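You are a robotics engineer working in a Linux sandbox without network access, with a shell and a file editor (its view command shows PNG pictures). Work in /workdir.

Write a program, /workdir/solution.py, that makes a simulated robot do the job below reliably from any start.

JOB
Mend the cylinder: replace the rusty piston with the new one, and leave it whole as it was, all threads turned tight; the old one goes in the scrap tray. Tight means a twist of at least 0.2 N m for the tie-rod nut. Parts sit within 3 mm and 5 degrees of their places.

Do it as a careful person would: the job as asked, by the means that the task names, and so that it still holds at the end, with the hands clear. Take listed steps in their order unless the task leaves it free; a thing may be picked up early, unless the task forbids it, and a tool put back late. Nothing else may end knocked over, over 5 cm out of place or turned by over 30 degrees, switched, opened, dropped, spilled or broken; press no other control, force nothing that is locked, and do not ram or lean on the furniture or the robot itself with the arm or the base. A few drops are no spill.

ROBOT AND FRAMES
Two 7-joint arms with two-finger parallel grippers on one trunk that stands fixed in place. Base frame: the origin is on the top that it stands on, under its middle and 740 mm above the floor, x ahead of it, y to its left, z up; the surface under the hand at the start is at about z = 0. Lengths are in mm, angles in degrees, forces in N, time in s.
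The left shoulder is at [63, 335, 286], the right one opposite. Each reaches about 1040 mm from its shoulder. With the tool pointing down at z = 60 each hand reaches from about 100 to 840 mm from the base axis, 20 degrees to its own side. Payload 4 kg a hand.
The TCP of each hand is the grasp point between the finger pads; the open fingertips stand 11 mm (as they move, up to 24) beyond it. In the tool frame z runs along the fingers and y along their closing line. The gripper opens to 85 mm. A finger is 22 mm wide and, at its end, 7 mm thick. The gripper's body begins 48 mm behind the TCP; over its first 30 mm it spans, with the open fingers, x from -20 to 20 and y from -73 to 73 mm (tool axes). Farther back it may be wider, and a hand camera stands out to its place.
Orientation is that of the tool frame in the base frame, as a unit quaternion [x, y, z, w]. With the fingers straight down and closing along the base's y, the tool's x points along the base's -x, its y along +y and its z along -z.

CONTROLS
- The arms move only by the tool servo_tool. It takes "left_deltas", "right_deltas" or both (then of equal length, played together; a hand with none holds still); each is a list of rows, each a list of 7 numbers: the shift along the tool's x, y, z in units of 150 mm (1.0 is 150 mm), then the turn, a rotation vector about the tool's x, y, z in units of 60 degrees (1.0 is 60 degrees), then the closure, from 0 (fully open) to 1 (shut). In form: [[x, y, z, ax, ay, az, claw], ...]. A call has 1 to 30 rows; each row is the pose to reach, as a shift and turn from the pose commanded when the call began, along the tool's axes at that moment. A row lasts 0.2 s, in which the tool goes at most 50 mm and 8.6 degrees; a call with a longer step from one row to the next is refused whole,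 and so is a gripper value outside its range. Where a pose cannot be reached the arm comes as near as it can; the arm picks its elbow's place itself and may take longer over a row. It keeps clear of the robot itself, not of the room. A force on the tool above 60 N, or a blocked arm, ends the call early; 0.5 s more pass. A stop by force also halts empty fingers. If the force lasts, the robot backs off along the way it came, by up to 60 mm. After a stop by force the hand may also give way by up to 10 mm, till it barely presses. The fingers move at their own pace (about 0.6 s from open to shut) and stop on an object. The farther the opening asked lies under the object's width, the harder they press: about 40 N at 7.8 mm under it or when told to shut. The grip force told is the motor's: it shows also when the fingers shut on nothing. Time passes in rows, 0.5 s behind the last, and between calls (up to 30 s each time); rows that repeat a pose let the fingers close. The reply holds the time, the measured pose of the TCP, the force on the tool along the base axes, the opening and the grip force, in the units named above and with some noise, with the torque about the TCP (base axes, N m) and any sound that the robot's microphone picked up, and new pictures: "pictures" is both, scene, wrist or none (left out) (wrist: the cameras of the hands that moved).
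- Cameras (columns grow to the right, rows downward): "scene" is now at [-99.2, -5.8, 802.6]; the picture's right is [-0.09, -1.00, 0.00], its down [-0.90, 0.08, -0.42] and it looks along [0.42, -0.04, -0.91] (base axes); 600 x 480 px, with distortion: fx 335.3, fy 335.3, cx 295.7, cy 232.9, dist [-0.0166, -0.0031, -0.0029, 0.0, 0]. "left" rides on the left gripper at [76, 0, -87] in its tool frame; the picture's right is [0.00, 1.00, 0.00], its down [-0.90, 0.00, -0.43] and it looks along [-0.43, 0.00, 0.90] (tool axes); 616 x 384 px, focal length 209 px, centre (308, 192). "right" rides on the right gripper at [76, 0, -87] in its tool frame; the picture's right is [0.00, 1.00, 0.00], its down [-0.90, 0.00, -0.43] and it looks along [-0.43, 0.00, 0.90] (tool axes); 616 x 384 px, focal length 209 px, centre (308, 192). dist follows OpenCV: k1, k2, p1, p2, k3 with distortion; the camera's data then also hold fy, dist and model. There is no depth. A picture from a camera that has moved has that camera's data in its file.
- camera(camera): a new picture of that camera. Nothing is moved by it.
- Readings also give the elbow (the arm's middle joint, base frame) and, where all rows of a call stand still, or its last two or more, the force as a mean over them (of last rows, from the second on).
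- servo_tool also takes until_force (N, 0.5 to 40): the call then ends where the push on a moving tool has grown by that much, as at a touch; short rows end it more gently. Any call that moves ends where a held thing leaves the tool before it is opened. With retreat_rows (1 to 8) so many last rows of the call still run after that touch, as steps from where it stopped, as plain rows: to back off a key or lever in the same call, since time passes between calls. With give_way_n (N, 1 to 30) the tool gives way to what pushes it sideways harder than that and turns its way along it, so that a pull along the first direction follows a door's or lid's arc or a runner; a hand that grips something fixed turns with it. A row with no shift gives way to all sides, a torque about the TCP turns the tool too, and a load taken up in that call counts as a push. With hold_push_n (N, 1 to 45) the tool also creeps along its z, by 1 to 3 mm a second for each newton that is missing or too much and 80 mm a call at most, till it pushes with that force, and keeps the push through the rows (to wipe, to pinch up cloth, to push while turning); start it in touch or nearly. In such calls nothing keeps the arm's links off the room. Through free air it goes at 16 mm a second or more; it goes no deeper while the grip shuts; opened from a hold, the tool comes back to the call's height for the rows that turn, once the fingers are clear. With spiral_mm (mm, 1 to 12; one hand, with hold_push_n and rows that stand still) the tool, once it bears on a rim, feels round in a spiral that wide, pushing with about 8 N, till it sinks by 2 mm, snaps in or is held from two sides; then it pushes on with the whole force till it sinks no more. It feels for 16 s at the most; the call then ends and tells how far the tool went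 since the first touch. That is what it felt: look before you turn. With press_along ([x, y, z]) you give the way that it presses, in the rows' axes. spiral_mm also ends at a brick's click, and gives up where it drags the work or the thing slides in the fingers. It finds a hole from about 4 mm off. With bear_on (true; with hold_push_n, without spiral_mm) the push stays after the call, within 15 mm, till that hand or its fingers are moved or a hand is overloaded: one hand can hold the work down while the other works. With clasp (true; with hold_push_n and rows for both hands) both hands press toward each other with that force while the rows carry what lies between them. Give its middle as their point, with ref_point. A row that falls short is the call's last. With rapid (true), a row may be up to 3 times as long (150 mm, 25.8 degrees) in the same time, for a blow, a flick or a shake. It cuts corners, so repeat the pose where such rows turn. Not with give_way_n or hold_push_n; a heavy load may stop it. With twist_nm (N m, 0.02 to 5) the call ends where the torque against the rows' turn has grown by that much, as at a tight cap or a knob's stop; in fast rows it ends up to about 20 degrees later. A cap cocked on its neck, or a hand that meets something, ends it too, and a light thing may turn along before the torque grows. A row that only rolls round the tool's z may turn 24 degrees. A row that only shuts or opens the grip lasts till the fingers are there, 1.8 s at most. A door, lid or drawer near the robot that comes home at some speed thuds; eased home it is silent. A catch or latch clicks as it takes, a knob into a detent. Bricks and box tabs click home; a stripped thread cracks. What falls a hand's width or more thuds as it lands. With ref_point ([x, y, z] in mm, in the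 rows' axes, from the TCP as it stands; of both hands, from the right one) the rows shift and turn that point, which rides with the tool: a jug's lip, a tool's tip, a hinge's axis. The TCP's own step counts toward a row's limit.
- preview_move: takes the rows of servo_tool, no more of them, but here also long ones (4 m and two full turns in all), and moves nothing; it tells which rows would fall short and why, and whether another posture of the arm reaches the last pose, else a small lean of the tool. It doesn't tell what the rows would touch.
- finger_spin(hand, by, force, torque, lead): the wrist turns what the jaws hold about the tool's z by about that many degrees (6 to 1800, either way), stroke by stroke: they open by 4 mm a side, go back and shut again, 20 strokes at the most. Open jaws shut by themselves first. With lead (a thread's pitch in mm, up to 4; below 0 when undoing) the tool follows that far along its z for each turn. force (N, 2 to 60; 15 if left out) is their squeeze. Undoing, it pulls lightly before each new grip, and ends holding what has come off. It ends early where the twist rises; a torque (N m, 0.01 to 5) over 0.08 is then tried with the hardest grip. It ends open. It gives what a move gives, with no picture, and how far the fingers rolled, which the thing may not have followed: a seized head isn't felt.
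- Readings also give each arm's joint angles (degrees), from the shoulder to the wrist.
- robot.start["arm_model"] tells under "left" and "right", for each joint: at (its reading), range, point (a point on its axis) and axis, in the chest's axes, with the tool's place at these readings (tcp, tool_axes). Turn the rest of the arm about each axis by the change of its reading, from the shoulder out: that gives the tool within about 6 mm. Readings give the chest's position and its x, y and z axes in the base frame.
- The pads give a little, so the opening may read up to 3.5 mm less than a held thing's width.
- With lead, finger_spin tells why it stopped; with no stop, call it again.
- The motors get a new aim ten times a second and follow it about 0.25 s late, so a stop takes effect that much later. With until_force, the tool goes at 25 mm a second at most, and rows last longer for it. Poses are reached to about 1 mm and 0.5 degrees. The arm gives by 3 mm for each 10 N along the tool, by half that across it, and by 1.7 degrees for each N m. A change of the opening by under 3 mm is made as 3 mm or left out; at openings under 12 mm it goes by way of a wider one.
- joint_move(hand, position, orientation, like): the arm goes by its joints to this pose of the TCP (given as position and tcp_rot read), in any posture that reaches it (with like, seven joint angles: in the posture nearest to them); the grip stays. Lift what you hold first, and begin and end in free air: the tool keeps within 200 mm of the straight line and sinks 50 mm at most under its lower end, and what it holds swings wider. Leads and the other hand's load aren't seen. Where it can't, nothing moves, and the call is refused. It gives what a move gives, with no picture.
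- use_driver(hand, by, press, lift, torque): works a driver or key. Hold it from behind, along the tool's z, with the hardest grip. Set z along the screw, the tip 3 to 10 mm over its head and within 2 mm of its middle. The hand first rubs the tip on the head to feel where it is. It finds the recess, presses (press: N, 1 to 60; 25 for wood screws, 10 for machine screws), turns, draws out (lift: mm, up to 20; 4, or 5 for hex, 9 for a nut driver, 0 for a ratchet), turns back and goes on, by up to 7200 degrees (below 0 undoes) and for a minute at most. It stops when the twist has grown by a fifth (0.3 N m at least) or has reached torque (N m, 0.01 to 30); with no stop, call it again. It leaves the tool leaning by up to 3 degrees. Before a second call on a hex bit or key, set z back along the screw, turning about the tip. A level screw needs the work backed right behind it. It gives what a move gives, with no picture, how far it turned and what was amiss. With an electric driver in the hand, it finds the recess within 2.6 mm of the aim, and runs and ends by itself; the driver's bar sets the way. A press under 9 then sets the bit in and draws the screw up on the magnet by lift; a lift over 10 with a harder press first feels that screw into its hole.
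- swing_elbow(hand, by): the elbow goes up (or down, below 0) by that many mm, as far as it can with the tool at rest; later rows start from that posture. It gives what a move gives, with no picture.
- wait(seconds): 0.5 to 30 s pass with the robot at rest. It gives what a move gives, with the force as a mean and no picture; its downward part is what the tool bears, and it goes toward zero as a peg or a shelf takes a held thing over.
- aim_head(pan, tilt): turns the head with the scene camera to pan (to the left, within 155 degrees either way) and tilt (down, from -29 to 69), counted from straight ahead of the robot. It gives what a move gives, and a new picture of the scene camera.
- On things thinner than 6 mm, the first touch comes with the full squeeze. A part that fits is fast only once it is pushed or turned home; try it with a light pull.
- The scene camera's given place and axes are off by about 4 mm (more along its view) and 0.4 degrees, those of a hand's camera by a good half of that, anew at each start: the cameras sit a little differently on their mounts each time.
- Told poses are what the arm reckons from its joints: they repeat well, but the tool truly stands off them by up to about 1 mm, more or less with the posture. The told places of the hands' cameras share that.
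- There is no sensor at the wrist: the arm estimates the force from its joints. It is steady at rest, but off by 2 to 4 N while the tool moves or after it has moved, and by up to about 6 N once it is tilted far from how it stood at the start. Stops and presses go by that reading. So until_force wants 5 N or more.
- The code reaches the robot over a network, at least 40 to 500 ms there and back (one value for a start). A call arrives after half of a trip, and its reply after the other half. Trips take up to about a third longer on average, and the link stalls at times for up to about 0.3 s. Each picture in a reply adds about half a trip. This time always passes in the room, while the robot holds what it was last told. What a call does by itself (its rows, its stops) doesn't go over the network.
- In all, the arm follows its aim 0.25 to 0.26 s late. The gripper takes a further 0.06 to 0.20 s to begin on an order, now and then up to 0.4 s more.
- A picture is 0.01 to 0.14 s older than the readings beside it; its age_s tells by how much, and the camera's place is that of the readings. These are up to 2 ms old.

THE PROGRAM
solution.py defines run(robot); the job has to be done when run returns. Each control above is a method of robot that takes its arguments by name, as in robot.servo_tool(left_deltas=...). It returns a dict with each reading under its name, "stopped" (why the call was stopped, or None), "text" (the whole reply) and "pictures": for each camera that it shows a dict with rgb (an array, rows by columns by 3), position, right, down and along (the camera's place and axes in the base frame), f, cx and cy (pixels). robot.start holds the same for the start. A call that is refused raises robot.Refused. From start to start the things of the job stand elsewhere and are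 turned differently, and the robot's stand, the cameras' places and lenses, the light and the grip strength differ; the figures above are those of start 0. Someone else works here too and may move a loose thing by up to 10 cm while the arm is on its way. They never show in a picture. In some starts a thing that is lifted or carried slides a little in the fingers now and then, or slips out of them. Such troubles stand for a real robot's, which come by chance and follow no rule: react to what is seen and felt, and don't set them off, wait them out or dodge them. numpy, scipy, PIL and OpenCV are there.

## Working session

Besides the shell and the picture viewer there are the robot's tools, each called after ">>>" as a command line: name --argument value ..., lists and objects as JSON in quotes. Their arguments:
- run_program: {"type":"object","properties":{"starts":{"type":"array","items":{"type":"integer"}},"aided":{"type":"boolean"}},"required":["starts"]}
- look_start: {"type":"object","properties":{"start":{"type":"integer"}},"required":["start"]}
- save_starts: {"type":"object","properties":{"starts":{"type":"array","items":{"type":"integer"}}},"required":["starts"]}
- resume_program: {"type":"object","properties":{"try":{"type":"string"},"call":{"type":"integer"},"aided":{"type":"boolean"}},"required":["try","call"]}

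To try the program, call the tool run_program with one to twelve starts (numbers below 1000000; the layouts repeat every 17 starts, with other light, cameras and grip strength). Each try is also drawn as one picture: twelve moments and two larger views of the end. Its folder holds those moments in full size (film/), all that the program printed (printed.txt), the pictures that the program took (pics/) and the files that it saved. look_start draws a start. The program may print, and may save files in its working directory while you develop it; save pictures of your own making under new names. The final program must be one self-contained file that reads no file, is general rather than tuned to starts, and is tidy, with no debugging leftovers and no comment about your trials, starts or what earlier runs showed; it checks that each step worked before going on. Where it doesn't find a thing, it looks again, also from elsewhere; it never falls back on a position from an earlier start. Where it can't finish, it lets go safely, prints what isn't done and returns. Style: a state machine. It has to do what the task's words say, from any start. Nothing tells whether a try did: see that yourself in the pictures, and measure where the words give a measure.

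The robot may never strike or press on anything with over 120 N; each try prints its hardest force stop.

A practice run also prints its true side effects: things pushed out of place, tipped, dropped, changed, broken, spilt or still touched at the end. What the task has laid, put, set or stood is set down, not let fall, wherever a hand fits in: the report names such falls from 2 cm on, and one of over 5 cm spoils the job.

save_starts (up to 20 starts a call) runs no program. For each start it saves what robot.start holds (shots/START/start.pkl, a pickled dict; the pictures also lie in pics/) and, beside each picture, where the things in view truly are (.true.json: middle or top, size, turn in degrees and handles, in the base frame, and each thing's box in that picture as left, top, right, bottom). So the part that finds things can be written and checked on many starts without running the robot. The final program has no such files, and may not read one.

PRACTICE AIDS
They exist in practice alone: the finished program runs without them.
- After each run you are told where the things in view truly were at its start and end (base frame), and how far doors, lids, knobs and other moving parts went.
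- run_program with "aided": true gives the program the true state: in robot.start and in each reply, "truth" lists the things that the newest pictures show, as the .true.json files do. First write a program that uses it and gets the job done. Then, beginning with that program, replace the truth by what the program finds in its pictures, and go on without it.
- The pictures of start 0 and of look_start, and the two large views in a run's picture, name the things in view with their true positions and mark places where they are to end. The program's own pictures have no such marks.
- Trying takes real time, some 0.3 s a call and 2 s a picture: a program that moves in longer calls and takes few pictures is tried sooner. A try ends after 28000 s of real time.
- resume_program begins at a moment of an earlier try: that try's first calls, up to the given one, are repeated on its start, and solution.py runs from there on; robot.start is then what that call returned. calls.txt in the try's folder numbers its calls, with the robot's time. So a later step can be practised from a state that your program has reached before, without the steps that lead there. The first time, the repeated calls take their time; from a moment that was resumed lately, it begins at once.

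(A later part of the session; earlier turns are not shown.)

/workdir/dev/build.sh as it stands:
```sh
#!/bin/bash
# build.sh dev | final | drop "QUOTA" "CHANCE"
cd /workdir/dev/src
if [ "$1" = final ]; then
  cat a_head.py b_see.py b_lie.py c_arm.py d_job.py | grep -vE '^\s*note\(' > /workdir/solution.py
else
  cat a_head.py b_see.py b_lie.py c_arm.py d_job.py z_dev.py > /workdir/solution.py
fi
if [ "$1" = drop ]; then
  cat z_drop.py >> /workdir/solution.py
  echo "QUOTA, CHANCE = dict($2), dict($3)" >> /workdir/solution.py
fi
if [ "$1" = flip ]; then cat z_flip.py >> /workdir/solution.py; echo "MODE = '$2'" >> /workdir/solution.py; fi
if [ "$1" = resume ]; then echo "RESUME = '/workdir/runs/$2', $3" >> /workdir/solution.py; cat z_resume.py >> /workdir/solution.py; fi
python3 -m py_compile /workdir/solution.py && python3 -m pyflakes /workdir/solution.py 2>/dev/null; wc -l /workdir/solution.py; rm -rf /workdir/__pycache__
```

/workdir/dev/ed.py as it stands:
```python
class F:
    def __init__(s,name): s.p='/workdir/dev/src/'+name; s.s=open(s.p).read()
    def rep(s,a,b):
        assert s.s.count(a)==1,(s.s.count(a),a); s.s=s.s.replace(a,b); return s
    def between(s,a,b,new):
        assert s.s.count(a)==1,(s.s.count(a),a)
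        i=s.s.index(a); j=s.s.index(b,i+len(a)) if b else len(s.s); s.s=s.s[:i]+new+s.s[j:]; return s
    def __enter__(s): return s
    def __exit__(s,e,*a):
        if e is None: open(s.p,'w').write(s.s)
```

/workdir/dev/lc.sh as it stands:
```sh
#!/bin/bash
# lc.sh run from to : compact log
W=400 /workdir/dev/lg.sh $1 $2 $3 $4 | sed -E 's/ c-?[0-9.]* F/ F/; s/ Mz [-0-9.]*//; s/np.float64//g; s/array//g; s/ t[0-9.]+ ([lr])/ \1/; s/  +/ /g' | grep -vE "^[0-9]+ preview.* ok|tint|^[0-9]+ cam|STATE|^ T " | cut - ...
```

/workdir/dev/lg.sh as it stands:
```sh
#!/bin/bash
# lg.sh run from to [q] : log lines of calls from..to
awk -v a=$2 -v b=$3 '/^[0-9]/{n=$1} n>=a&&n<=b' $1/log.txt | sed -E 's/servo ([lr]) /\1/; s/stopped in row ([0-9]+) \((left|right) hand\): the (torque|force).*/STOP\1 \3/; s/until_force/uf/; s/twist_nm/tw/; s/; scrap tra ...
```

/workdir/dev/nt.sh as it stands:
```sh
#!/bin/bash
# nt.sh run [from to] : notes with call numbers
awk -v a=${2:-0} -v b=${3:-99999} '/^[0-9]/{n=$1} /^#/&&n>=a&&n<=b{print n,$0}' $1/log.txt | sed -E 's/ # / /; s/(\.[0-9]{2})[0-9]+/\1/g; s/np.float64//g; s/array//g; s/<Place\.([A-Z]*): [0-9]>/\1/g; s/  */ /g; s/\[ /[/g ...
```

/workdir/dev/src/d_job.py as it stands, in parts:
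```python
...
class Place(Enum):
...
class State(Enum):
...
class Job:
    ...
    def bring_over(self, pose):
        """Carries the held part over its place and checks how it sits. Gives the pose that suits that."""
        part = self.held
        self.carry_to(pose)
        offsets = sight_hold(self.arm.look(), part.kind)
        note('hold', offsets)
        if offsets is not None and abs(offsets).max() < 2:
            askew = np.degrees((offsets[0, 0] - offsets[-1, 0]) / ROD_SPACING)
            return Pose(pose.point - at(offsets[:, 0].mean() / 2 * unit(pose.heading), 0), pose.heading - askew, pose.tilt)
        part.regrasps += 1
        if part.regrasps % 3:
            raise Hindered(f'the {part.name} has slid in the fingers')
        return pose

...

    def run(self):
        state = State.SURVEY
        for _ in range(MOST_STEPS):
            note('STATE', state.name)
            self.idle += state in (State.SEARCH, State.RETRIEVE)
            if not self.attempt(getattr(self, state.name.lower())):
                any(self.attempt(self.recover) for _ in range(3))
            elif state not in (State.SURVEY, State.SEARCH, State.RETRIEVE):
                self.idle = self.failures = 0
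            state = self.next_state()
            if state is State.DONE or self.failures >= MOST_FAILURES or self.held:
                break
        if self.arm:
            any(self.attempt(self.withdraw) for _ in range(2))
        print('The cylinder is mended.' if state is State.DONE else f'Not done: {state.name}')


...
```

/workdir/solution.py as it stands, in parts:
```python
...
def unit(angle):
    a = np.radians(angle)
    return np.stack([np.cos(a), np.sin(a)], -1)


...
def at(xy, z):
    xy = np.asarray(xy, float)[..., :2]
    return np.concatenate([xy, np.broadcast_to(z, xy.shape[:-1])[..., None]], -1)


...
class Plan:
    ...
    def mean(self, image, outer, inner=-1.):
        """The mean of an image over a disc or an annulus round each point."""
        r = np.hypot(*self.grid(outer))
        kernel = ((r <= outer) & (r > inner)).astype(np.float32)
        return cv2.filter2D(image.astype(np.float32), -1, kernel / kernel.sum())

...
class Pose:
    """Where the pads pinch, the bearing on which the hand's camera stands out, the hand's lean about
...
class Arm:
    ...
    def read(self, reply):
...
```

```bash
cd /workdir; dev/nt.sh runs/034_start220; W=170 dev/lc.sh runs/034_start220 118 300 | tail -100
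```

```text
 STATE SURVEY
 STATE SEARCH
128 examine [222.4 -42.4] 3 []
128 tint 0.57 [225 -10 94] 1.33 1.29 1.26
128 tint 0.56 [225 -9 94] 1.34 1.31 1.32
128 tint 0.48 [225 -9 95] 1.38 1.36 1.32
128 astray 0.57 [225.47 -9.68 94.4 ] ((90.19), 86.88)
128 STATE RETRIEVE
130 righting 90.19 90.19 [225.91 -1.69 111.4 86.88 -32 0 ] [-10.6 168.69 21 178.06 58.19 0 ]
132 PRINT retrieve: the fingers met something on the way to the nut
134 STATE SEARCH
143 examine [225.47 -9.68] 3 []
143 tint 0.52 [226 -10 95] 1.20 1.21 1.08
143 tint 0.52 [226 -10 94] 1.18 1.20 1.12
143 astray 0.44 [225.86 -9.77 94.64] ((90.33), 86.49)
143 STATE RETRIEVE
150 STATE SEARCH
159 examine [225.86 -9.77] 3 []
159 tint 0.3 [184 9 2] 1.90 1.26 1.29
159 astray 0.27 [288.41 51.21 1.72] ((6.22), -153.62)
165 changes (0.06, ([68, -516])) (0.06, ([131, 231]))
175 examine [131 231] 3 []
175 astray 0.22 [142.17 258.58 1.84] ((0.51), -74.87)
183 examine [68 -516] 1 []
196 examine [253.4 -11.31] 3 []
196 astray 0.25 [281 48.89 6.62] ((2.45), -148.22)
205 examine [159.43 -45.51] 3 []
205 tint 0.55 [184 9 1] 1.49 1.45 1.53
205 tint 0.45 [184 8 0] 1.39 1.33 1.44
205 tint 0.55 [184 9 1] 1.53 1.48 1.57
205 astray 0.55 [184.12 8.86 0.87] ((178.78), 128.10)
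214 examine [184.12 8.86] 3 []
214 tint 0.55 [184 8 1] 1.27 1.24 1.27
214 tint 0.54 [184 8 0] 1.28 1.21 1.25
214 tint 0.44 [184 9 0] 1.33 1.31 1.32
214 tint 0.44 [184 9 0] 1.33 1.30 1.31
214 tint 0.44 [184 9 0] 1.33 1.29 1.31
214 astray 0.55 [184.27 8.34 0.98] ((178.41), 69.22)
214 STATE RETRIEVE
219 righting 180.0 0.0 [184.27 8.34 25.98 -50.77 22 0 ] [397.4 -11.31 21 -116.63 22 0 ]
222 PRINT retrieve: the fingers met something on the way to the nut
227 STATE SEARCH
236 examine [184.27 8.34] 3 []
236 tint 0.54 [184 9 0] 1.26 1.20 1.24
236 tint 0.4 [184 9 0] 1.28 1.21 1.26
236 tint 0.41 [184 9 0] 1.28 1.23 1.27
236 tint 0.34 [233 17 91] 1.39 1.26 1.17
236 astray 0.46 [183.94 8.53 0 ] ((178.33), 96.34)
236 STATE RETRIEVE
245 STATE SEARCH
254 examine [183.94 8.53] 3 []
254 tint 0.53 [183 9 1] 1.34 1.27 1.34
254 tint 0.43 [183 9 0] 1.30 1.26 1.26
254 tint 0.53 [183 9 1] 1.30 1.26 1.28
254 tint 0.43 [183 10 0] 1.36 1.33 1.35
254 astray 0.45 [183.15 9.29 0.72] ((176.21), 90.96)
254 STATE RETRIEVE
259 righting 180.0 0.0 [183.15 9.29 25.72 150.97 -22 0 ] [397.4 -11.31 21 -116.63 -22 0 ]
273 STATE SEARCH
282 examine [397.41 -12.01] 3 []
282 tint 0.6 [398 -11 0] 1.24 1.24 1.23
282 tint 0.5 [398 -11 0] 1.32 1.31 1.32
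282 tint 0.5 [398 -11 0] 1.27 1.29 1.24
282 tint 0.5 [398 -11 0] 1.30 1.31 1.27
282 tint 0.6 [398 -11 2] 1.31 1.31 1.28
282 tint 0.6 [398 -11 1] 1.27 1.28 1.25
282 astray 0.7 [397.68 -11.31 0.97] ((177.97), 110.10)
282 STATE RETRIEVE
284 righting 180.0 94 [397.68 -11.31 25.97 110.1 -38 0 ] [1.4 168.69 21 176.7 56 0 ]
291 PRINT retrieve: the fingers missed the nut
296 STATE SEARCH
305 examine [397.68 -11.31] 3 []
305 tint 0.28 [382 47 0] 0.67 0.69 0.68
305 tint 0.28 [382 47 0] 0.67 0.69 0.68
305 tint 0.28 [382 47 0] 0.67 0.69 0.68
305 astray 0.33 [389.67 43.65 4 ] ((71.02), 140.09)
314 examine [389.67 43.65] 3 []
314 astray 0.23 [399.72 66.4 4 ] ((89.95), -158.82)
320 changes (0.16, ([371, -102])) (0.16, ([353, -96])) (0.23, ([353, -102])) (0.07, ([122, 240]))
329 examine [371 -102] 3 []
329 tint 0.65 [350 -93 1] 1.39 1.37 1.38
329 tint 0.54 [351 -93 0] 1.37 1.34 1.38
329 tint 0.54 [351 -93 0] 1.37 1.36 1.35
329 tint 0.65 [350 -93 1] 1.41 1.38 1.39
329 tint 0.64 [350 -93 3] 1.38 1.36 1.37
329 tint 0.54 [350 -93 0] 1.36 1.35 1.38
329 astray 0.75 [350 -93 1] ((176.78), 153.18)
329 STATE RETRIEVE
331 righting 180.0 76 [350 -93 26 -56.82 -22 0 ] [13.4 180.69 21 135.21 54 0 ]
345 STATE SEARCH
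364 examine [12.49 181.86] 3 []
364 tint 0.46 [10 186 1] 1.29 1.33 1.21
364 tint 0.32 [6 180 4] 1.10 1.13 1.11
364 tint 0.3 [12 188 0] 1.31 1.34 1.21
364 astray 0.56 [10 185.93 1.39] ((74.78), 132.44)
364 STATE RETRIEVE
367 righting 74.78 0 [4.79 191.63 18.39 132.44 32 0 ] [157.4 96.69 21 77.14 32 0 ]
378 STATE SEARCH
387 examine [157.84 97.09] 3 [(([169.93, 82.9 ]), 0.0, 0.0, BENCH)]
387 tint 0.32 [157 88 0] 1.07 1.07 0.97
387 tint 0.32 [156 88 1] 1.07 1.07 0.97
387 tint 0.31 [157 86 0] 1.01 1.00 0.92
387 tint 0.32 [157 89 0] 1.07 1.07 0.97
387 astray 0.42 [156.59 88.5 0.11] ((74.02), 80.45)
387 STATE RETRIEVE
389 righting 74.03 74.03 [157.87 96.09 17.11 80.45 -22 0 ] [421.4 120.69 21 -28.73 52.03 0 ]
401 STATE SEARCH
410 examine [421.86 119.51] 3 [(([424.64, 118.74]), 0.0, 0.0, BENCH), (([424.66, 119.58]), 0.0, 0.0, BENCH), (([424.22, 118.42]), 0.0, 0.0, BENCH)]
414 PRINT The cylinder is mended.
# examine [225.86 -9.77] 3 []
# astray 0.27 [288.41 51.21 1.72] ((6.229665207274641), -153.6281904079583)
161 r n=27 o=85 p 278.6 -541.4 389.4 h-0.1 t0.1 F 1.3 0.8 0.9 w 85.2 0 
162 t394.2 joint r p 278.6 -541.5 389.3 h0.1 t-0 F 1.1 0.2 -1.4 w 85.2 0.1 
# changes (0.06, ([ 68., -516.])) (0.06, ([131., 231.]))
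167 r n=30 o=66 p 171.1 132.5 303.8 h-18.6 t0.1 F 1.8 0.8 -1.1 w 66.3 0 
168 r n=9 o=66 p 150.5 209.5 136.9 h-19.3 t-0.1 F 1.4 0.8 -2 w 66.3 0 
171 r n=18 o=66 p 147.3 207.6 134.4 h80.7 t0.2 F 1.2 0.4 -1.2 w 66.3 0.1 
174 r n=19 o=66 p 148.3 208 135 h-179.4 t0.1 F 1.4 0.4 -0.4 w 66.3 0 
# examine [131. 231.] 3 []
# astray 0.22 [142.17 258.58 1.84] ((0.5171234202947975), -74.87136466458975)
177 r n=30 o=85 p 439.2 -359.1 363.3 h56.7 t0.6 F 0 1.6 -0.6 w 85.2 0 
178 r n=11 o=85 p 281.3 -539 390.6 h0.3 t0.3 F 1.4 -0.3 -0.9 w 85.2 0 
179 t432.8 joint r p 281.2 -539.1 390.6 h0.5 t0.3 F 1 -0.5 -1 w 85.2 0.2 
181 l n=30 o=66 p 155.1 -134.2 301.9 h-137.8 t0 F -0.9 0.5 1.7 w 66.3 0 
182 l n=12 o=66 p 158.4 -404.2 228.6 h-142.4 t32.2 F -0.1 -0.7 -2 w 66.3 0.1 
# examine [ 68. -516.] 1 []
185 l n=30 o=85 p 549.5 193.9 351.4 h-66.9 t15.1 F -0.8 -0.1 0 w 85.2 0 
186 l n=23 o=85 p 280.2 539.3 393.6 h0.1 t0.2 F 2.8 -1.1 0 w 85.2 0.1 
187 t458.5 joint l p 279.9 539.7 393.4 h0.1 t0.1 F 1.9 -0.8 -1 w 85.2 0.1 
189 r n=27 o=66 p 254.1 -11.1 169.9 h-41.3 t-0 F 1.3 -1.2 0.4 w 66.3 0 
192 r n=16 o=66 p 253.8 -11.5 169.7 h58.5 t0.3 F 1.6 -1 -0.2 w 66.3 0 
195 r n=16 o=66 p 253.6 -11.3 170.5 h158.9 t-0.2 F 1.7 -1.3 -0.6 w 66.3 0 
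# examine [253.4 -11.31] 3 []
# astray 0.25 [281. 48.89 6.62] ((2.4575600144539456), -148.22920826345896)
198 r n=28 o=66 p 159.1 -45.6 170 h-29.2 t0.2 F 1.7 -1.2 -0.4 w 66.3 0 
201 r n=16 o=66 p 160 -45.5 170 h70.5 t-0.1 F 1.2 -0.4 -1 w 66.3 0 
204 r n=16 o=66 p 159.2 -45.3 169.8 h171.2 t-0 F 2 -1.6 -0.8 w 66.3 0 
# examine [159.43 -45.51] 3 []
# astray 0.55 [184.12 8.86 0.87] ((178.78489323137438), 128.10791451147134)
207 r n=29 o=66 p 184.6 8.5 169.8 h-30.4 t0.3 F 2.6 -2.4 -0.8 w 66.3 0 
210 r n=16 o=66 p 183.9 8.7 169.9 h70.1 t0.1 F 0.7 -1.3 -0.1 w 66.3 0 
213 r n=16 o=66 p 184.2 9.1 170.1 h169.8 t0 F 2.4 -1.3 0.6 w 66.3 0 
# examine [184.12 8.86] 3 []
# astray 0.55 [184.27 8.34 0.98] ((178.4176477036635), 69.22794083985183)
216 r n=28 o=85 p 279 -539.6 393.2 h-0 t0.1 F -0.3 0.9 0.1 w 85.2 0 
217 t538.3 joint r p 279.4 -539.2 393.2 h-0 t-0 F 1.2 -0.1 -0.9 w 85.2 0.1 
# righting 180 0 [184.27 8.34 25.98 -50.77 22. 0. ] [ 397.4 -11.31 21. -116.63 22. 0. ]
220 r n=30 o=42 p 182.6 8.7 83.5 h-50.7 t22.2 F -3.3 -1.6 3.2 w 42.5 0 
221 r n=1 o=42 p 184.3 8.4 54.2 h-50.8 t22.2 F 2.3 -2.2 1.3 w 42.5 0.2 
222 ruf=9 n=6 o=42 p 184.4 9.4 35.8 h-50.7 t22 F -0.7 -2.2 2.2 w 42.5 0 STOP6 force
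# PRINT retrieve: the fingers met something on the way to the nut
223 r n=2 o=51 p 184.4 8.6 35.5 h-50.7 t21.9 F -1 -2.6 1 w 51.5 0.1 
224 r n=7 o=51 p 184.6 8.6 170.5 h-50.7 t21.9 F 0.3 -1.1 -0.4 w 51.5 0.1 
226 r n=26 o=85 p 279.4 -539.3 390.3 h-0.2 t0 F 1.4 2 -1.5 w 85.2 0.1 
227 t561 joint r p 279.7 -539.1 390 h-0.2 t-0.1 F 1.2 -0.5 -0.5 w 85.2 0.2 
229 r n=28 o=66 p 183.8 8.1 171.1 h-30 t0.1 F 1.1 -1.1 -0.4 w 66.3 0.1 
232 r n=16 o=66 p 184.8 8.6 170.6 h69.6 t0.1 F -0.3 -2.4 -0.2 w 66.3 0 
235 r n=16 o=66 p 184.5 8.3 169.5 h169.8 t-0.2 F 1.7 -0.9 0.1 w 66.3 0.1 
# examine [184.27 8.34] 3 []
# astray 0.46 [183.94 8.53 0. ] ((178.33233180353403), 96.34346522671457)
238 r n=30 o=0 p 183.2 8.1 53 h-15.7 t21.8 F 2.3 -2 1.2 w 0 33.9 
239 r n=1 o=0 p 183.2 8.2 53.3 h-15.7 t21.8 F 2.4 -2.1 1.3 w 0 34.4 
240 r n=1 o=0 p 184.4 9.1 53.3 h-16.3 t22.4 F 1.1 -1.7 -0.2 w 0 33.6 
241 r n=1 o=0 p 184.3 8.4 53.2 h-15.7 t21.8 F 0.9 0 1.8 w 0 33.2 
242 ruf=9 n=2 o=0 p 184 8.6 42.5 h-15.7 t21.8 F 0.4 -0.1 1.4 w 0 33.6 
243 ruf=7 n=7 o=0 p 183.9 8.6 42.4 h-15.7 t21.8 F 0.5 0.4 2.4 w 0 31.8 STOP3 force
244 ruf=20 n=6 o=0 p 164.8 13.9 42.7 h-15.7 t21.8 F 1.4 -0.3 0.6 w 0 33.4 
245 r n=7 o=0 p 164.1 14 170.2 h-15.6 t21.7 F 0.1 -0.4 -2.7 w 0 33.5 
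247 r n=6 o=66 p 184.5 8.8 169.8 h-30.3 t0.3 F 0.9 -0.8 -0.6 w 66.3 0.1 
250 r n=16 o=66 p 183.4 7.9 170 h69.6 t-0.1 F 1.4 -1.5 -0.5 w 66.3 0.2 
253 r n=16 o=66 p 183.8 8.6 170 h170.2 t0.1 F 1.7 -0.4 1 w 66.3 0.1 
# examine [183.94 8.53] 3 []
# astray 0.45 [183.15 9.29 0.72] ((176.21739517646327), 90.96721723939696)
256 r n=28 o=85 p 276.7 -540.4 391.1 h-0.2 t0.6 F 0.7 -0.5 -1.2 w 85.2 0.1 
257 t630.8 joint r p 276.9 -540.4 391.2 h0 t0.5 F 1.8 1.5 -2.3 w 85.2 0 
# righting 180 0 [183.15 9.29 25.72 150.97 -22. 0. ] [ 397.4 -11.31 21. -116.63 -22. 0. ]
260 r n=30 o=42 p 186 9 81.2 h150.7 t-22.2 F 0.1 -1 1.1 w 41.9 0 
261 r n=1 o=42 p 185.6 8.5 51.5 h150.7 t-22.2 F 1.4 -2.1 1 w 41.9 0 
262 r n=1 o=42 p 183.3 9.6 54 h151.3 t-21.9 F 0.6 0.1 1.4 w 41.9 0 
263 ruf=9 n=6 o=42 p 183.2 10 26.3 h151.1 t-21.9 F 1.3 -2.3 1.7 w 41.9 0 
264 r n=2 o=0 p 182.8 10.5 27.2 h151.1 t-21.9 F 1.1 -1.3 2.2 w 16.1 41.7 
265 ruf=20 n=3 o=0 p 183.4 9.5 37.3 h151.3 t-21.9 F -0.1 -2.1 -3.4 w 16.1 42 
266 r n=7 o=0 p 183.6 9.3 169.9 h151.1 t-21.9 F 0.4 -0.8 -1.4 w 16.1 42.3 
267 r n=30 o=0 p 360.5 0.3 169.4 h-72 t-21.9 F 0.8 0.1 -2.2 w 16.1 41.7 
268 r n=6 o=0 p 398.1 -12 168.8 h-117.1 t-22.2 F 0.2 0.8 -1.6 w 16.1 41.8 
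269 r n=6 o=0 p 396.9 -11.8 65.8 h-117 t-22.1 F 1.6 1.8 -1.2 w 16.1 41.8 
270 ruf=9 n=7 o=0 p 397.6 -11.4 35.3 h-117 t-22.1 F 1.7 1.8 -0.9 w 16.1 41.7 
271 ruf=7 n=18 o=0 p 397.4 -12.1 27.3 h-116.8 t-22.2 F 1.3 0 2 w 16.1 42 STOP7 force
272 r n=2 o=35 p 397.4 -12 27.3 h-116.8 t-22.2 F 1.5 0.3 0.9 w 34.7 0 
273 r n=2 o=35 p 397.5 -11.3 53.4 h-116.8 t-22.2 F 4.4 1 -1.3 w 34.7 0.1 
275 r n=17 o=66 p 347.1 -12.1 169.5 h-52.1 t0.1 F 3.1 -1.5 0.8 w 66 0.1 
278 r n=16 o=66 p 347.5 -11.6 169.7 h47.9 t-0.1 F 1 -0.9 0.6 w 66 0.1 
281 r n=16 o=66 p 347.9 -11.3 170.5 h148.1 t0 F 1.1 -0.3 -0.1 w 66 0 
# examine [397.41 -12.01] 3 []
# astray 0.7 [397.68 -11.31 0.97] ((177.9763947561858), 110.1007948347114)
# righting 180 94 [397.68 -11.31 25.97 110.1 -38. 0. ] [ 1.4 168.69 21. 176.7 56. 0. ]
285 r n=13 o=42 p 397.3 -11.9 53.3 h110.1 t-38.1 F 0.2 -2.7 3 w 41.9 0 
286 r n=1 o=42 p 397.4 -12 54.7 h110 t-38.2 F 0.9 -2 0.2 w 41.9 0 
287 r n=1 o=42 p 397.3 -12.4 53.3 h110 t-38.2 F -0.2 -2.5 1.3 w 41.9 0 
288 r n=1 o=42 p 397.3 -10.9 54.4 h110 t-38.2 F 0.7 -3 1.1 w 41.9 0.1 
289 r n=1 o=42 p 397.9 -11.6 53.5 h110 t-37.9 F 0.3 -4.1 1.9 w 41.9 0 
290 ruf=9 n=6 o=42 p 398.4 -11.4 26.2 h110 t-37.8 F 1.5 -2.8 1.6 w 41.9 0.1 
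291 r n=2 o=0 p 397.4 -11.4 26.3 h110 t-37.8 F 1.5 -1.5 0.6 w 0 30.2 
# PRINT retrieve: the fingers missed the nut
292 r n=2 o=9 p 397.5 -11.4 26.3 h110 t-37.8 F 1.5 -1.6 0.7 w 9.9 0.1 
293 r n=8 o=9 p 398.1 -12.1 170.2 h110 t-37.6 F 1 -2.5 0.2 w 9.9 0.1 
295 r n=26 o=85 p 280.8 -538.9 391.3 h0.1 t0.1 F 3.1 -0.3 0.3 w 85.2 0 
296 t704.6 joint r p 281.2 -539.2 391.6 h0.3 t-0.1 F 2.2 -0.6 0.8 w 85.2 0 
298 r n=28 o=66 p 400.5 -11 171.6 h-57 t21.9 F 0.6 -1.7 0.9 w 66.3 0.1 
```

```bash
cd /workdir; for r in runs/025_* runs/032_*; do echo "$r: $(cat $r/printed.txt | tr '\n' ';' | cut -c1-300)"; done; cat dev/src/b_lie.py
```

```text
runs/025_start170: The cylinder is mended.;
runs/025_start171: fit_piston: the new piston has slid in the fingers;retrieve: the part has slipped out of the fingers;retrieve: the part has slipped out of the fingers;retrieve: the part has slipped out of the fingers;retrieve: the part has slipped out of the fingers;The cylinder is mended.;
runs/025_start172: fit_piston: the part has slipped out of the fingers;_fit_nut_logged: the nut is not where it was;_fit_nut_logged: the nut is not where it was;_fit_nut_logged: the nut is not where it was;_fit_nut_logged: the nut has slid in the fingers;The cylinder is mended.;
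runs/025_start173: _fit_nut_logged: the part has slipped out of the fingers;retrieve: the part has slipped out of the fingers;The cylinder is mended.;
runs/025_start174: The cylinder is mended.;
runs/025_start175: The cylinder is mended.;
runs/025_start176: The cylinder is mended.;
runs/025_start177: remove_nut: the part has slipped out of the fingers;search: the nut is not to be found;search: the nut is not to be found;search: the nut is not to be found;retrieve: the part has slipped out of the fingers;_fit_nut_logged: the part has slipped out of the fingers;_fit_nut_logged: the nut has slid in
runs/025_start181: The cylinder is mended.;
runs/032_start212: fit_piston: the new piston has slid in the fingers;The cylinder is mended.;
runs/032_start213: scrap_piston: the part has slipped out of the fingers;retrieve: something is in the way of the rusty piston, or it hangs low;The cylinder is mended.;
runs/032_start214: The cylinder is mended.;
runs/032_start216: The cylinder is mended.;
runs/032_start217: The cylinder is mended.;
runs/032_start218: The cylinder is mended.;
runs/032_start220: remove_nut: the part has slipped out of the fingers;retrieve: the fingers met something on the way to the nut;retrieve: the fingers met something on the way to the nut;retrieve: the fingers met something on the way to the nut;search: the nut is not to be found;search: the nut is not to be found;sear
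runs/032_start223: _fit_nut_logged: the nut has slid in the fingers;_fit_nut_logged: the nut has slid in the fingers;_fit_nut_logged: the part has slipped out of the fingers;_fit_nut_logged: the arm falls short;recover: stopped in row 1 (left hand): the force on the tool passed its limit at 60 N (the readings are from
runs/032_start224: fit_head: the head is not where it was;The cylinder is mended.;


# ---------------------------------------------------------------- things that have fallen

def attitude(lean, side):
    """The axis of a part whose top leans by an angle toward a bearing."""
    lean = np.radians(lean)
    return at(np.sin(lean)[..., None] * unit(side), np.cos(lean))


def lean_of(axis):
    return np.degrees(np.arccos(np.clip(axis[..., 2], -1, 1)))


def resting(kind, floors, axes):
    """The middles of a part that rests in these attitudes with its lowest point as high as these points."""
    lifts = [radius * span(axes, (0, 0)) - (height - kind.height / 2) * axes[..., 2]
             for low, high, radius in kind.drums for height in (low, high)]
    return at(floors, floors[..., 2] + np.maximum(np.max(lifts, 0), kind.height / 2 * axes[..., 2]))


@cache
def edge_marks(kind):
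    """Short strokes along the edges of a part as seen from its +y side: places and runs."""
    rings = [(height, radius) for low, high, radius in kind.drums for height in (low, high)]
    rings += [(height, kind.bore) for height in (kind.drums[0][0], kind.height) if kind.bore]
    rays, places, runs = unit(np.arange(11, 360, 22.5)), [], []
    for height, radius in rings:
        places += list(at(radius * rays, height))
        runs += list(at(radius * np.pi / 8 * rays[:, ::-1] * (-1, 1), 0))
    for low, high, radius in kind.drums:
        for share in (.1, .3, .5, .7, .9):
            places += [(side * radius, 0, low + share * (high - low)) for side in (-1, 1)]
            runs += [(0, 0, (high - low) / 5)] * 2
    return np.array(places), np.array(runs)


class Edges:
    """The edges in a picture, for matching with a part in any attitude."""

    def __init__(self, view, blur):
        self.view = view
        gy, gx = np.gradient(cv2.GaussianBlur(np.log(view.rgb + 12), (0, 0), .6), axis=(0, 1))
        xx, yy, xy = (gx * gx).mean(-1), (gy * gy).mean(-1), (gx * gy).mean(-1)
        field = np.dstack([yy - xx, -2 * xy, xx + yy]) / (xx + yy + .035 ** 2)[..., None]
        self.field = cv2.GaussianBlur(field, (0, 0), blur)
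        red, brass = redness(view.rgb), contrast(view.rgb[..., 1], view.rgb[..., 2]) > .25
        paint = cv2.dilate(np.dstack([red, brass & ~red]).astype(np.float32), None)
        self.paint = cv2.GaussianBlur(paint, (0, 0), 2 * blur)

    def busy(self, points, size):
        """Which points have edges round them, within a square of that size."""
        side = int(size / self.view.pixel_size(points.mean(0)))
        uv = self.view.project(points)[None].astype(np.float32)
        return cv2.remap(cv2.blur(self.field[..., 2], (side, side)), uv, None, cv2.INTER_NEAREST)[0] > .15

    def likeness(self, kind, middles, axes):
        """How much of a part's edges, up to 1, shows for each of these places and attitudes."""
        view, (places, runs) = self.view, edge_marks(kind)
        sight = view.origin - middles
        across = np.cross(axes, sight)
        across /= np.linalg.norm(across, axis=1, keepdims=True) + 1e-9
        frames = np.stack([across, np.cross(across, axes), axes], 1)
        _, out, up = np.einsum('nij,nj->in', frames, sight)[..., None] + 1e-6
        shows, (x, y, z) = True, places.T
        for low, high, radius in kind.drums:
            half = np.sqrt(((radius - .3) ** 2 - x ** 2).clip(0))
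            ends = np.sort([(low - z) / up, (high - z) / up], 0)
            enters = np.maximum(np.maximum((-half - y) / out, ends[0]), 1e-3)
            shows = shows & (enters >= np.minimum((half - y) / out, ends[1]))
        points = middles[:, None] + (places - (0, 0, kind.height / 2)) @ frames
        uv = view.project(points)
        du, dv = np.moveaxis(view.project(points + runs @ frames) - uv, -1, 0)
        length = np.hypot(du, dv) + 1e-6
        if kind is HEAD:
            group = places[:, 2] > PLATE_Z
            red, brass = np.moveaxis(cv2.remap(self.paint, uv.astype(np.float32), None, cv2.INTER_LINEAR), -1, 0)
            match = (1.6 * np.where(group, brass, red) - .7) * length
        else:
            group = runs[:, 2] > 0
            field = cv2.remap(self.field, uv.astype(np.float32), None, cv2.INTER_LINEAR)
            match = (field[..., 0] * (du * du - dv * dv) + field[..., 1] * 2 * du * dv) / length
        match, length = match * shows * ~view.behind_fingers(points), length * shows
        worse = np.min([match @ weights / (length @ weights) for weights in .15 + np.array([group, ~group])], 0)
        return (match.sum(1) / length.sum(1) + worse) / 2


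def refine(edges, kind, floor, axis, levels):
    """The best match near a guess, over several pictures: its likeness, the point below it and its axis."""
    random, best = np.random.default_rng(0), np.r_[floor, axis]
    scatter = np.diag(np.r_[[1 + kind.height / 40] * 2, np.ptp(levels) / 4, .12, .12, .06] ** 2)
    for _ in range(7):
        tries = np.r_[[best], random.multivariate_normal(best, scatter, 150)]
        tries[:, 2] = tries[:, 2].clip(*levels)
        tries[:, 3:] /= np.linalg.norm(tries[:, 3:], axis=1, keepdims=True)
        middles = resting(kind, tries[:, :3], tries[:, 3:])
        scores = np.mean([e.likeness(kind, middles, tries[:, 3:]) for e in edges], 0)
        scores -= .004 * abs(lean_of(tries[:, 3:])[:, None] - kind.leans).min(1).clip(0, 15)
        best, scatter = tries[scores.argmax()], .7 * np.cov(tries[np.argsort(scores)[-15:]].T) + .3 * scatter
    return float(scores.max()), best[:3], best[3:]


def attitudes(kind):
    sides = np.arange(0, 360, 600 / kind.height if kind is PISTON else 20)
    return [attitude(lean, side) for lean in kind.leans for side in (sides if lean % 180 else [0.])]


def fallen_guesses(views, kind, xy, level):
    """Places among xy and attitudes in which a part may be resting on a level, the likeliest first."""
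    edges, floors = [Edges(view, 1.) for view in views], at(xy, level)
    for each in edges:
        floors = floors[each.busy(floors + (0, 0, kind.width / 2), kind.width)] if len(floors) else floors
    found, kept = [], []
    for axis in attitudes(kind) if len(floors) else []:
        axes = np.tile(axis, (len(floors), 1))
        scores = sum(each.likeness(kind, resting(kind, floors, axes), axes) for each in edges)
        found += [(scores[k], floors[k], axis) for k in np.argsort(scores)[-30:]]
    for _, floor, axis in sorted(found, key=lambda f: -f[0]):
        if len(kept) < 10 and all(span(floor, f) > kind.height / 5 or axis @ a < .8 for f, a in kept):
            kept.append((floor, axis))
    return kept


def colour_at(views, point, half):
    """The colour round a point, against that of the whole picture."""
    square = patch((0, 0), half, half / 3)[None]
    return np.median([view.sample(point + square @ view.axes[:, :2].T)[0][0] / np.median(view.rgb)
                      for view in views], (0, 1))


def sight_fallen(views, kind, xy, levels, rusty):
    """Matches of a part of the right colour that rests among xy: likeness, the point below it and its axis."""
    edges = [Edges(view, .5) for view in views]
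    for guess in fallen_guesses(views, kind, xy, np.mean(levels)):
        likeness, floor, axis = refine(edges, kind, *guess, levels)
        r, g, b = colour_at(views, resting(kind, floor, axis), min(7., kind.width / 3))
        note(*(('tint', round(likeness, 2), floor.round(), r, g, b) if likeness > .28 else ()))
        if {NUT: min(r, g, b) > .75 * max(1., r, g, b), PISTON: (r > 1.25 * b) == rusty, HEAD: True}[kind]:
            yield likeness, floor, axis


def flipped_port(views, floor):
    """The bearing of the port of a head that is upside down above this point."""
    sides = np.arange(0, 360, 2.)
    ring = floor + at(unit(sides)[:, None] * np.arange(50, 58)[:, None], HEAD.height - PORT_Z)
    blue = sum(contrast(colours[..., 2], colours[..., 0]).clip(0) * seen
               for colours, seen in (view.sample(ring) for view in views))
    return sides[ndimage.gaussian_filter1d(blue.mean(1), 2, mode='wrap').argmax()]
```

```bash
cd /workdir; cat dev/src/b_see.py
```

```text
# ---------------------------------------------------------------- pictures

def contrast(a, b):
    return (a - b) / (a + b + 8)


def redness(rgb):
    r, g, b = np.moveaxis(rgb, -1, 0)
    return (contrast(r, g) > .2) & (contrast(r, g) > 1.5 * contrast(g, b))


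def yellowness(rgb):
    r, g, b = np.moveaxis(rgb, -1, 0)
    return (contrast(g, b) > .31) & (abs(contrast(r, g) - .06) < .055)


def balanced(rgb):
    """The picture with its colour cast taken out: its greyish parts become grey."""
    logs = np.log(cv2.blur(rgb, (5, 5))[::4, ::4].reshape(-1, 3) + 1)
    tints = logs - logs.mean(1, keepdims=True)
    lit = (logs.mean(1) > np.log(70)) & (logs.max(1) < np.log(240))
    cast = np.zeros(3, np.float32)
    for tolerance in (.4, .2, .12):
        greyish = lit & (np.ptp(tints - cast, axis=1) < tolerance)
        if greyish.sum() > 200:
            cast = np.median(tints[greyish], 0)
    return rgb * np.exp(-cast)


class View:
    """A picture with its camera's geometry, and the hand that hides a part of it."""

    def __init__(self, picture, mount=(0.,) * 6, pose=None, opening=0.):
        self.picture, self.pose, self.opening = picture, pose, opening
        self.rgb = balanced(np.asarray(picture['rgb'], np.float32))
        self.focal = np.array([picture['f'], picture.get('fy', picture['f'])], float)
        self.middle = np.array([picture['cx'], picture['cy']], float) - .5
        self.dist = picture['dist'] if 'dist' in picture else [0.] * 5
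        self.remounted(mount)

    def remounted(self, mount):
        """Shifts and turns the camera from its told place, in its own axes."""
        axes = np.array([self.picture[key] for key in ('right', 'down', 'along')], float).T
        self.origin = np.array(self.picture['position'], float) + axes @ mount[:3]
        self.axes = axes @ Rotation.from_rotvec(mount[3:], degrees=True).as_matrix()
        return self

    def project(self, points):
        c = (np.asarray(points, float) - self.origin) @ self.axes
        depth = np.maximum(c[..., 2], 1e-3)
        x, y = np.clip(c[..., 0] / depth, -2, 2), np.clip(c[..., 1] / depth, -2, 2)
        k1, k2, p1, p2, k3 = self.dist
        rr = x * x + y * y
        gain = 1 + rr * (k1 + rr * (k2 + rr * k3))
        return np.stack([x * gain + 2 * p1 * x * y + p2 * (rr + 2 * x * x),
                         y * gain + p1 * (rr + 2 * y * y) + 2 * p2 * x * y], -1) * self.focal + self.middle

    def pixel_size(self, point):
        return max(float((np.asarray(point) - self.origin) @ self.axes[:, 2]), 50.) / self.focal[0]

    def sample(self, points):
        """The colours at a two-dimensional array of points, and which of them can be seen."""
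        uv = self.project(points).astype(np.float32)
        inside = ((uv > 0) & (uv < np.array(self.rgb.shape[1::-1]) - 1)).all(-1)
        colours = cv2.remap(self.rgb, uv[..., 0], uv[..., 1], cv2.INTER_CUBIC, borderMode=cv2.BORDER_REPLICATE)
        return np.maximum(colours, 1.), inside & ~self.behind_fingers(points)

    def behind_fingers(self, points):
        if self.pose is None:
            return np.zeros(points.shape[:-1], bool)
        tcp, axes = self.pose.tcp, self.pose.axes
        eye, ends = (self.origin - tcp) @ axes, (points - tcp) @ axes
        share = (eye[0] - 11) / np.maximum(eye[0] - ends[..., 0], 1e-3)
        _, y, z = np.moveaxis(eye + share[..., None] * (ends - eye), -1, 0)
        return (share < 1) & (z < 26) & ((abs(y) > self.opening / 2) | (z < -35))


class Plan:
    """A picture redrawn as seen from above on the level z."""

    def __init__(self, view, centre, z, half, pitch=None):
        self.pitch = pitch or .8 * view.pixel_size(at(centre, z))
        self.xy = np.stack(self.grid(half), -1) + np.asarray(centre)[:2]
        self.rgb, self.seen = view.sample(at(self.xy, z))
        self.grey = self.rgb.mean(-1)
        smooth = cv2.GaussianBlur(np.log(self.rgb + 12), (0, 0), .7)
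        self.slopes = np.gradient(smooth, axis=0), np.gradient(smooth, axis=1)

    def grid(self, half):
        count = int(half / self.pitch) + 2
        steps = np.arange(-count, count + 1) * self.pitch
        return np.meshgrid(steps, steps, indexing='ij')

    def mean(self, image, outer, inner=-1.):
        """The mean of an image over a disc or an annulus round each point."""
        r = np.hypot(*self.grid(outer))
        kernel = ((r <= outer) & (r > inner)).astype(np.float32)
        return cv2.filter2D(image.astype(np.float32), -1, kernel / kernel.sum())

    def plain(self):
        gx, gy = self.slopes
        return self.seen & (np.hypot(gx.mean(-1), gy.mean(-1)) < .035)

    def circle(self, radius):
        """How much of a circle's edge, from -1 to 1, lies round each point."""
        gx, gy = self.slopes
        xx, yy, xy = (gx * gx).mean(-1), (gy * gy).mean(-1), (gx * gy).mean(-1)
        weight = self.seen / (xx + yy + .025 ** 2)
        x, y = self.grid(radius)
        ring = np.exp(-((np.hypot(x, y) - radius) / self.pitch) ** 2)
        turn = 2 * np.arctan2(y, x)
        return (cv2.filter2D((xx - yy) * weight, -1, ring * np.cos(turn) / ring.sum())
                + cv2.filter2D(2 * xy * weight, -1, ring * np.sin(turn) / ring.sum()))

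    def peaks(self, score, least, apart, most):
        score, found = np.where(self.seen, score, -9.), []
        while len(found) < most and score.max() >= least:
            best = np.unravel_index(score.argmax(), score.shape)
            found.append((float(score[best]), self.xy[best]))
            score[span(self.xy, self.xy[best]) < apart] = -9.
        return found

    def best_square(self, score):
        """The place and turn at which the tie rods' pattern scores best, by its weaker two corners."""
        best = (-1., None, None)
        for turn in np.arange(0, 90, 1.5):
            shifted = [ndimage.shift(score, -c / self.pitch, order=1) for c in corners((0, 0), turn)]
            fit = np.sort(shifted, 0)[:2].mean(0)
            where = np.unravel_index(fit.argmax(), fit.shape)
            if fit[where] > best[0]:
                best = (float(fit[where]), self.xy[where], float(turn))
        return best


DARK, LIGHT, NOT_RED = np.full(3, 1 / 3), np.full(3, -1 / 3), np.array([1., -1., 0.])


def fit_circle(view, centre, radius, inside=None, reach=1.5):
    """Fits a level circle to the edges near it; inside weighs the colours by how they rise outward.
    Gives the centre, the radius and the share of the circle that was found."""
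    centre, size, rays = np.array(centre, float), radius, unit(np.arange(0, 360, 7.5))
    pixel = view.pixel_size(centre)
    for width in (reach + pixel, 1.5 * pixel, 1.2 * pixel):
        radii = size + np.arange(-width - pixel, width + pixel, pixel / 6)
        colours, seen = view.sample(at(centre[:2] + rays[:, None] * radii[:, None], centre[2]))
        slope = 6 * ndimage.gaussian_filter1d(colours, 3, axis=1, order=1)
        slope = np.sqrt((slope ** 2).mean(-1)) if inside is None else slope @ inside
        best = (slope * np.exp(-.5 * ((radii - size) / width) ** 2)).argmax(1)
        best = np.where(abs(np.arange(len(radii)) - best[:, None]) <= 4, slope, -np.inf).argmax(1)
        sharp = seen.all(1) & (slope[np.arange(len(rays)), best] > 3) & (best > 1) & (best < len(radii) - 2)
        if sharp.sum() < 10:
            return centre, size, 0.
        terms, edges = np.c_[rays, np.ones(len(rays))][sharp], radii[best][sharp] - radius
        step = np.array([0, 0, size - radius])
        for scale in (4, 2, 1, .5, .35, .35):
            weighted = terms.T / (1 + ((terms @ step - edges) / (scale * pixel)) ** 2) ** 2
            step = np.linalg.solve(weighted @ terms + np.diag([.01, .01, .5]), weighted @ edges)
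        centre[:2] += step[:2]
        size = radius + step[2]
    return centre, size, float((abs(terms @ step - edges) < .5 * pixel).sum() / len(rays))


# ---------------------------------------------------------------- finding things

def bench_plan(view, z, pitch=3.):
    return Plan(view, (230, 0), z, 600, pitch)


def within_reach(xy):
    return (xy[..., 0] > -60) & (xy[..., 0] < 520) & (abs(xy[..., 1]) < 560)


def cylinder_guesses(view):
    """Red patches of the head's size that do not lie on white paper, the likeliest first."""
    plan = bench_plan(view, HEAD.seat + PLATE_Z)
    red = redness(plan.rgb) & plan.seen
    paper = plan.grey > 1.45 * np.median(plan.grey[within_reach(plan.xy) & plan.plain()])
    score = plan.mean(red, 45) - 2 * plan.mean(red, 110, 70) - plan.mean(paper, 100, 60)
    return [xy for _, xy in plan.peaks(score * within_reach(plan.xy), .1, 80, 3)]


def piston_guesses(views):
    """Pale discs on a plain ground, the likeliest first."""
    found = []
    for view in views:
        plan = bench_plan(view, DISC_Z, 2.5)
        pale = np.clip(3 * plan.mean(plan.rgb.min(-1), 26) / plan.mean(plan.grey, 62, 44) - 2, 0, 1)
        score = plan.circle(DISC) * pale * np.sqrt(plan.mean(plan.plain(), 62, 44).clip(0))
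        found += plan.peaks(score * within_reach(plan.xy), .3, 30, 3)
    return [xy for _, xy in sorted(found, key=lambda f: -f[0])]


def bare_bench(view, near):
    """A plan of the bench and the mask of where nothing stands on it."""
    plan = bench_plan(view, 0)
    known = plan.plain() & (span(plan.xy, near) < 200) & ~yellowness(plan.rgb)
    ratio = np.log(plan.rgb / np.median(plan.rgb[known], 0))
    alike = plan.plain() & (abs(ratio.mean(-1)) < .33) & (np.ptp(ratio, axis=-1) < .2)
    alike = ndimage.binary_opening(ndimage.median_filter(alike, 3), iterations=3)
    labels, _ = ndimage.label(alike)
    return plan, np.isin(labels, labels[alike & known])


def tray_outline(view):
    """The corners of what shows of the yellow tray, or None."""
    plan = bench_plan(view, TRAY_RIM)
    yellow = ndimage.binary_opening(yellowness(plan.rgb) & plan.seen & within_reach(plan.xy), iterations=2)
    labels, count = ndimage.label(ndimage.binary_dilation(yellow, iterations=3))
    areas = ndimage.sum(yellow, labels, np.arange(1, count + 1)) * plan.pitch ** 2
    if count == 0 or areas.max() < 9000:
        return None
    return cv2.boxPoints(cv2.minAreaRect(plan.xy[yellow & (labels == areas.argmax() + 1)].astype(np.float32)))


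def depth_inside(box, xy):
    """How far points lie inside a rectangle with these corners; below 0 outside it."""
    sides = np.diff(box[:3], axis=0)
    lengths = np.linalg.norm(sides, axis=1)
    inside = lengths / 2 - abs((xy[..., :2] - box.mean(0)) @ sides.T / lengths)
    return inside.min(-1).clip(0) - np.linalg.norm(inside.clip(None, 0), axis=-1)


def nut_score(plan):
    pale = plan.rgb.min(-1)
    bore = contrast(plan.mean(pale, 10.5, 6), plan.mean(pale, 3))
    grey = plan.mean(pale, 10.5, 6) > .6 * plan.mean(plan.rgb.max(-1), 10.5, 6)
    return grey * np.clip(3 * bore, 0, 1) * (plan.circle(NUT_BORE) + plan.circle(NUT_RIM)) / 2


def sight_nuts(view, near, foot, reach):
    """The places of the upright nuts whose feet are on this level."""
    plan, found = Plan(view, near, foot + NUT.height, reach + 15), []
    for _, rough in plan.peaks(nut_score(plan), .4, 20, 6):
        bore, _, bore_share = fit_circle(view, at(rough, foot + NUT.height), NUT_BORE, DARK)
        rim, size, rim_share = fit_circle(view, bore, NUT_RIM)
        if bore_share > .55 and rim_share > .33 and abs(size - NUT_RIM) < .9 and span(rim, bore) < 2:
            found.append(bore[:2])
    return found


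def sight_pistons(view, near, foot, reach, rusty):
    """The places of the upright pistons of this colour whose feet are on this level."""
    plan, found = Plan(view, near, foot + DISC_Z, reach + 35), []
    for _, rough in plan.peaks(plan.circle(DISC), .4, 8, 4):
        centre, size, share = fit_circle(view, at(rough, foot + DISC_Z), DISC, None if rusty else LIGHT, 2.)
        r, _, b = np.median(plan.rgb[span(plan.xy, centre) < 25], 0)
        if share > .55 and abs(size - DISC) < 1.2 and (contrast(r, b) > .1) == rusty:
            found.append((share, centre[:2]))
    return [xy for _, xy in sorted(found, key=lambda f: -f[0])][:1]


def port_bearing(views, centre, turn, foot):
    """The side of the head on which the blue collar of its port shows, or None."""
    sides, blue = turn + 90. * np.arange(4), np.zeros(4)
    out, across = np.meshgrid(np.arange(45, 61), np.arange(-11, 12))
    for view in views:
        for k, side in enumerate(sides):
            xy = centre[:2] + out[..., None] * unit(side) + across[..., None] * unit(side + 90)
            colours, seen = view.sample(at(xy, foot + PORT_Z))
            blue[k] += np.sort((contrast(colours[..., 2], colours[..., 0]) * seen).ravel())[-12:].mean()
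    second, first = np.sort(blue)[-2:] / len(views)
    return float(wrap(sides[blue.argmax()])) if first > .07 and first > 1.6 * second else None


def sight_head(view, near, foot, reach):
    """The place of the head, right way up with its foot on this level, and its port's bearing; or None."""
    z = foot + PLATE_Z
    plan = Plan(view, near, z, reach + 45, 2.)
    for _, rough in plan.peaks(plan.mean(redness(plan.rgb) & plan.seen, 45), .35, 70, 3):
        close = Plan(view, rough, z, 70, 1.)
        red = (close.rgb[..., 0] - close.rgb[..., 1]).clip(0)
        hollow = contrast(close.mean(red, 9, 6), close.mean(red, 3)).clip(0, 1)
        _, centre, turn = close.best_square(hollow * close.circle(HOLE).clip(0))
        fits = [fit_circle(view, at(c, z), HOLE, NOT_RED, 2.) for c in corners(centre, turn)]
        holes, model = np.array([f[0][:2] for f in fits]), corners((0, 0), turn)
        centre = holes.mean(0)
        x, y = (holes - centre).T
        turn += np.degrees((model[:, 0] * y - model[:, 1] * x).sum() / (model ** 2).sum())
        gland, _, share = fit_circle(view, at(centre, foot + HEAD.height), GLAND)
        port = port_bearing([view], centre, turn, foot)
        if (min(f[2] for f in fits) > .4 and span(holes, corners(centre, turn)).max() < 1.2
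                and share > .5 and span(gland, centre) < 1.5 and port is not None):
            return centre, port
    return None


def sight_hold(view, kind):
    """How far the marks on a held part show from where they belong, along and across the hand; or None."""
    marks = {NUT: [((0, 0), NUT.height, NUT_BORE, DARK)],
             PISTON: [((0, 0), DISC_Z, DISC, None)],
             HEAD: [((ROD_SPACING / 2, side * ROD_SPACING / 2), PLATE_Z, HOLE, NOT_RED) for side in (-1, 1)]}
    pose, offsets = view.pose, []
    for mark, height, radius, inside in marks[kind]:
        place = pose.point + at(turned(mark, pose.heading), height - kind.grip)
        centre, size, share = fit_circle(view, place, radius, inside, 3.)
        if share < .22 or abs(size - radius) > 1.5:
            return None
        offsets.append(turned(centre - place, -pose.heading))
    return np.array(offsets)


def sight_tie_nuts(view, near):
    """The cylinder's place and turn by the four nuts on it, or None."""
    plan = Plan(view, near, NUT.seat + NUT.height, 90)
    score, centre, turn = plan.best_square(nut_score(plan))
    return (centre, turn) if score > .35 else None


def calibrate(views, centre, turn):
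    """The hand camera's true mount and the cylinder's place, from the nuts as seen from several sides.
    Gives the mount, the centre, the turn and the misfit in pixels."""
    top, sightings = NUT.seat + NUT.height, []
    for view in views:
        plan = Plan(view, centre, top, 70)
        score = plan.circle(NUT_BORE).clip(0) + plan.circle(NUT_RIM).clip(0)
        score = sum(ndimage.shift(score, -c / plan.pitch, order=1) for c in corners((0, 0), turn))
        for _, middle in plan.peaks(score * (span(plan.xy, centre) < 9), 1., 1, 1):
            for index, rough in enumerate(corners(middle, turn)):
                bore, size, share = fit_circle(view, at(rough, top), NUT_BORE, DARK)
                if share > .6 and abs(size - NUT_BORE) < .8:
                    sightings.append((view, index, view.project(bore)))
    if len(sightings) < 9:
        raise Hindered('the nuts are not seen well enough')

    def misfit(x):
        nuts = at(corners(x[6:8], x[8]), top)
        errors = [view.remounted(x[:6]).project(nuts[index]) - pixel for view, index, pixel in sightings]
        return np.r_[np.concatenate(errors) / .15, x[:3] / 2.5, x[3:6] / .25]

    fit = least_squares(misfit, np.r_[np.zeros(6), centre, turn], loss='soft_l1', f_scale=2.)
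    return fit.x[:6], fit.x[6:8], float(fit.x[8]), .15 * float(np.sqrt(np.mean(fit.fun[:-6] ** 2)))
```

```bash
cd /workdir; cp -r dev/src dev/src_bak4; python3 - <<'E'
exec(open('/workdir/dev/ed.py').read())
with F('d_job.py') as f:
    f.rep("""            return Pose(pose.point - at(offsets[:, 0].mean() / 2 * unit(pose.heading), 0), pose.heading - askew, pose.tilt)
""", """            shift = at(offsets[:, 0].mean() / 2 * unit(pose.heading), 0)
            return Pose(pose.point - shift, pose.heading - askew, pose.tilt)
""")
    f.rep("""    def run(self):
        state = State.SURVEY""", """    def shortcomings(self):
        \"\"\"What is not done, in words.\"\"\"
        if self.main is None:
            return ['the work was not found, so all is as it was']
        checks = [(self.old.place is Place.TRAY, 'the rusty piston is not in the tray'),
                  (self.new.place is Place.CYLINDER, 'the new piston is not fitted'),
                  (self.head.place is Place.CYLINDER, 'the head is not on the cylinder'),
                  (all(nut.tightened for nut in self.nuts), 'not all the nuts are back on and tight'),
                  (self.inspected, 'the work has not passed the last check')]
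        return [words for done, words in checks if not done]

    def run(self):
        state = State.SURVEY""")
    f.rep("""else f'Not done: {state.name}')""", """else f'Not done: {"; ".join(self.shortcomings())}.')""")
E
dev/build.sh final; awk 'length>120{print FILENAME": "FNR": "length}' solution.py; dev/build.sh dev
```

```text
1711 /workdir/solution.py
1895 /workdir/solution.py
```

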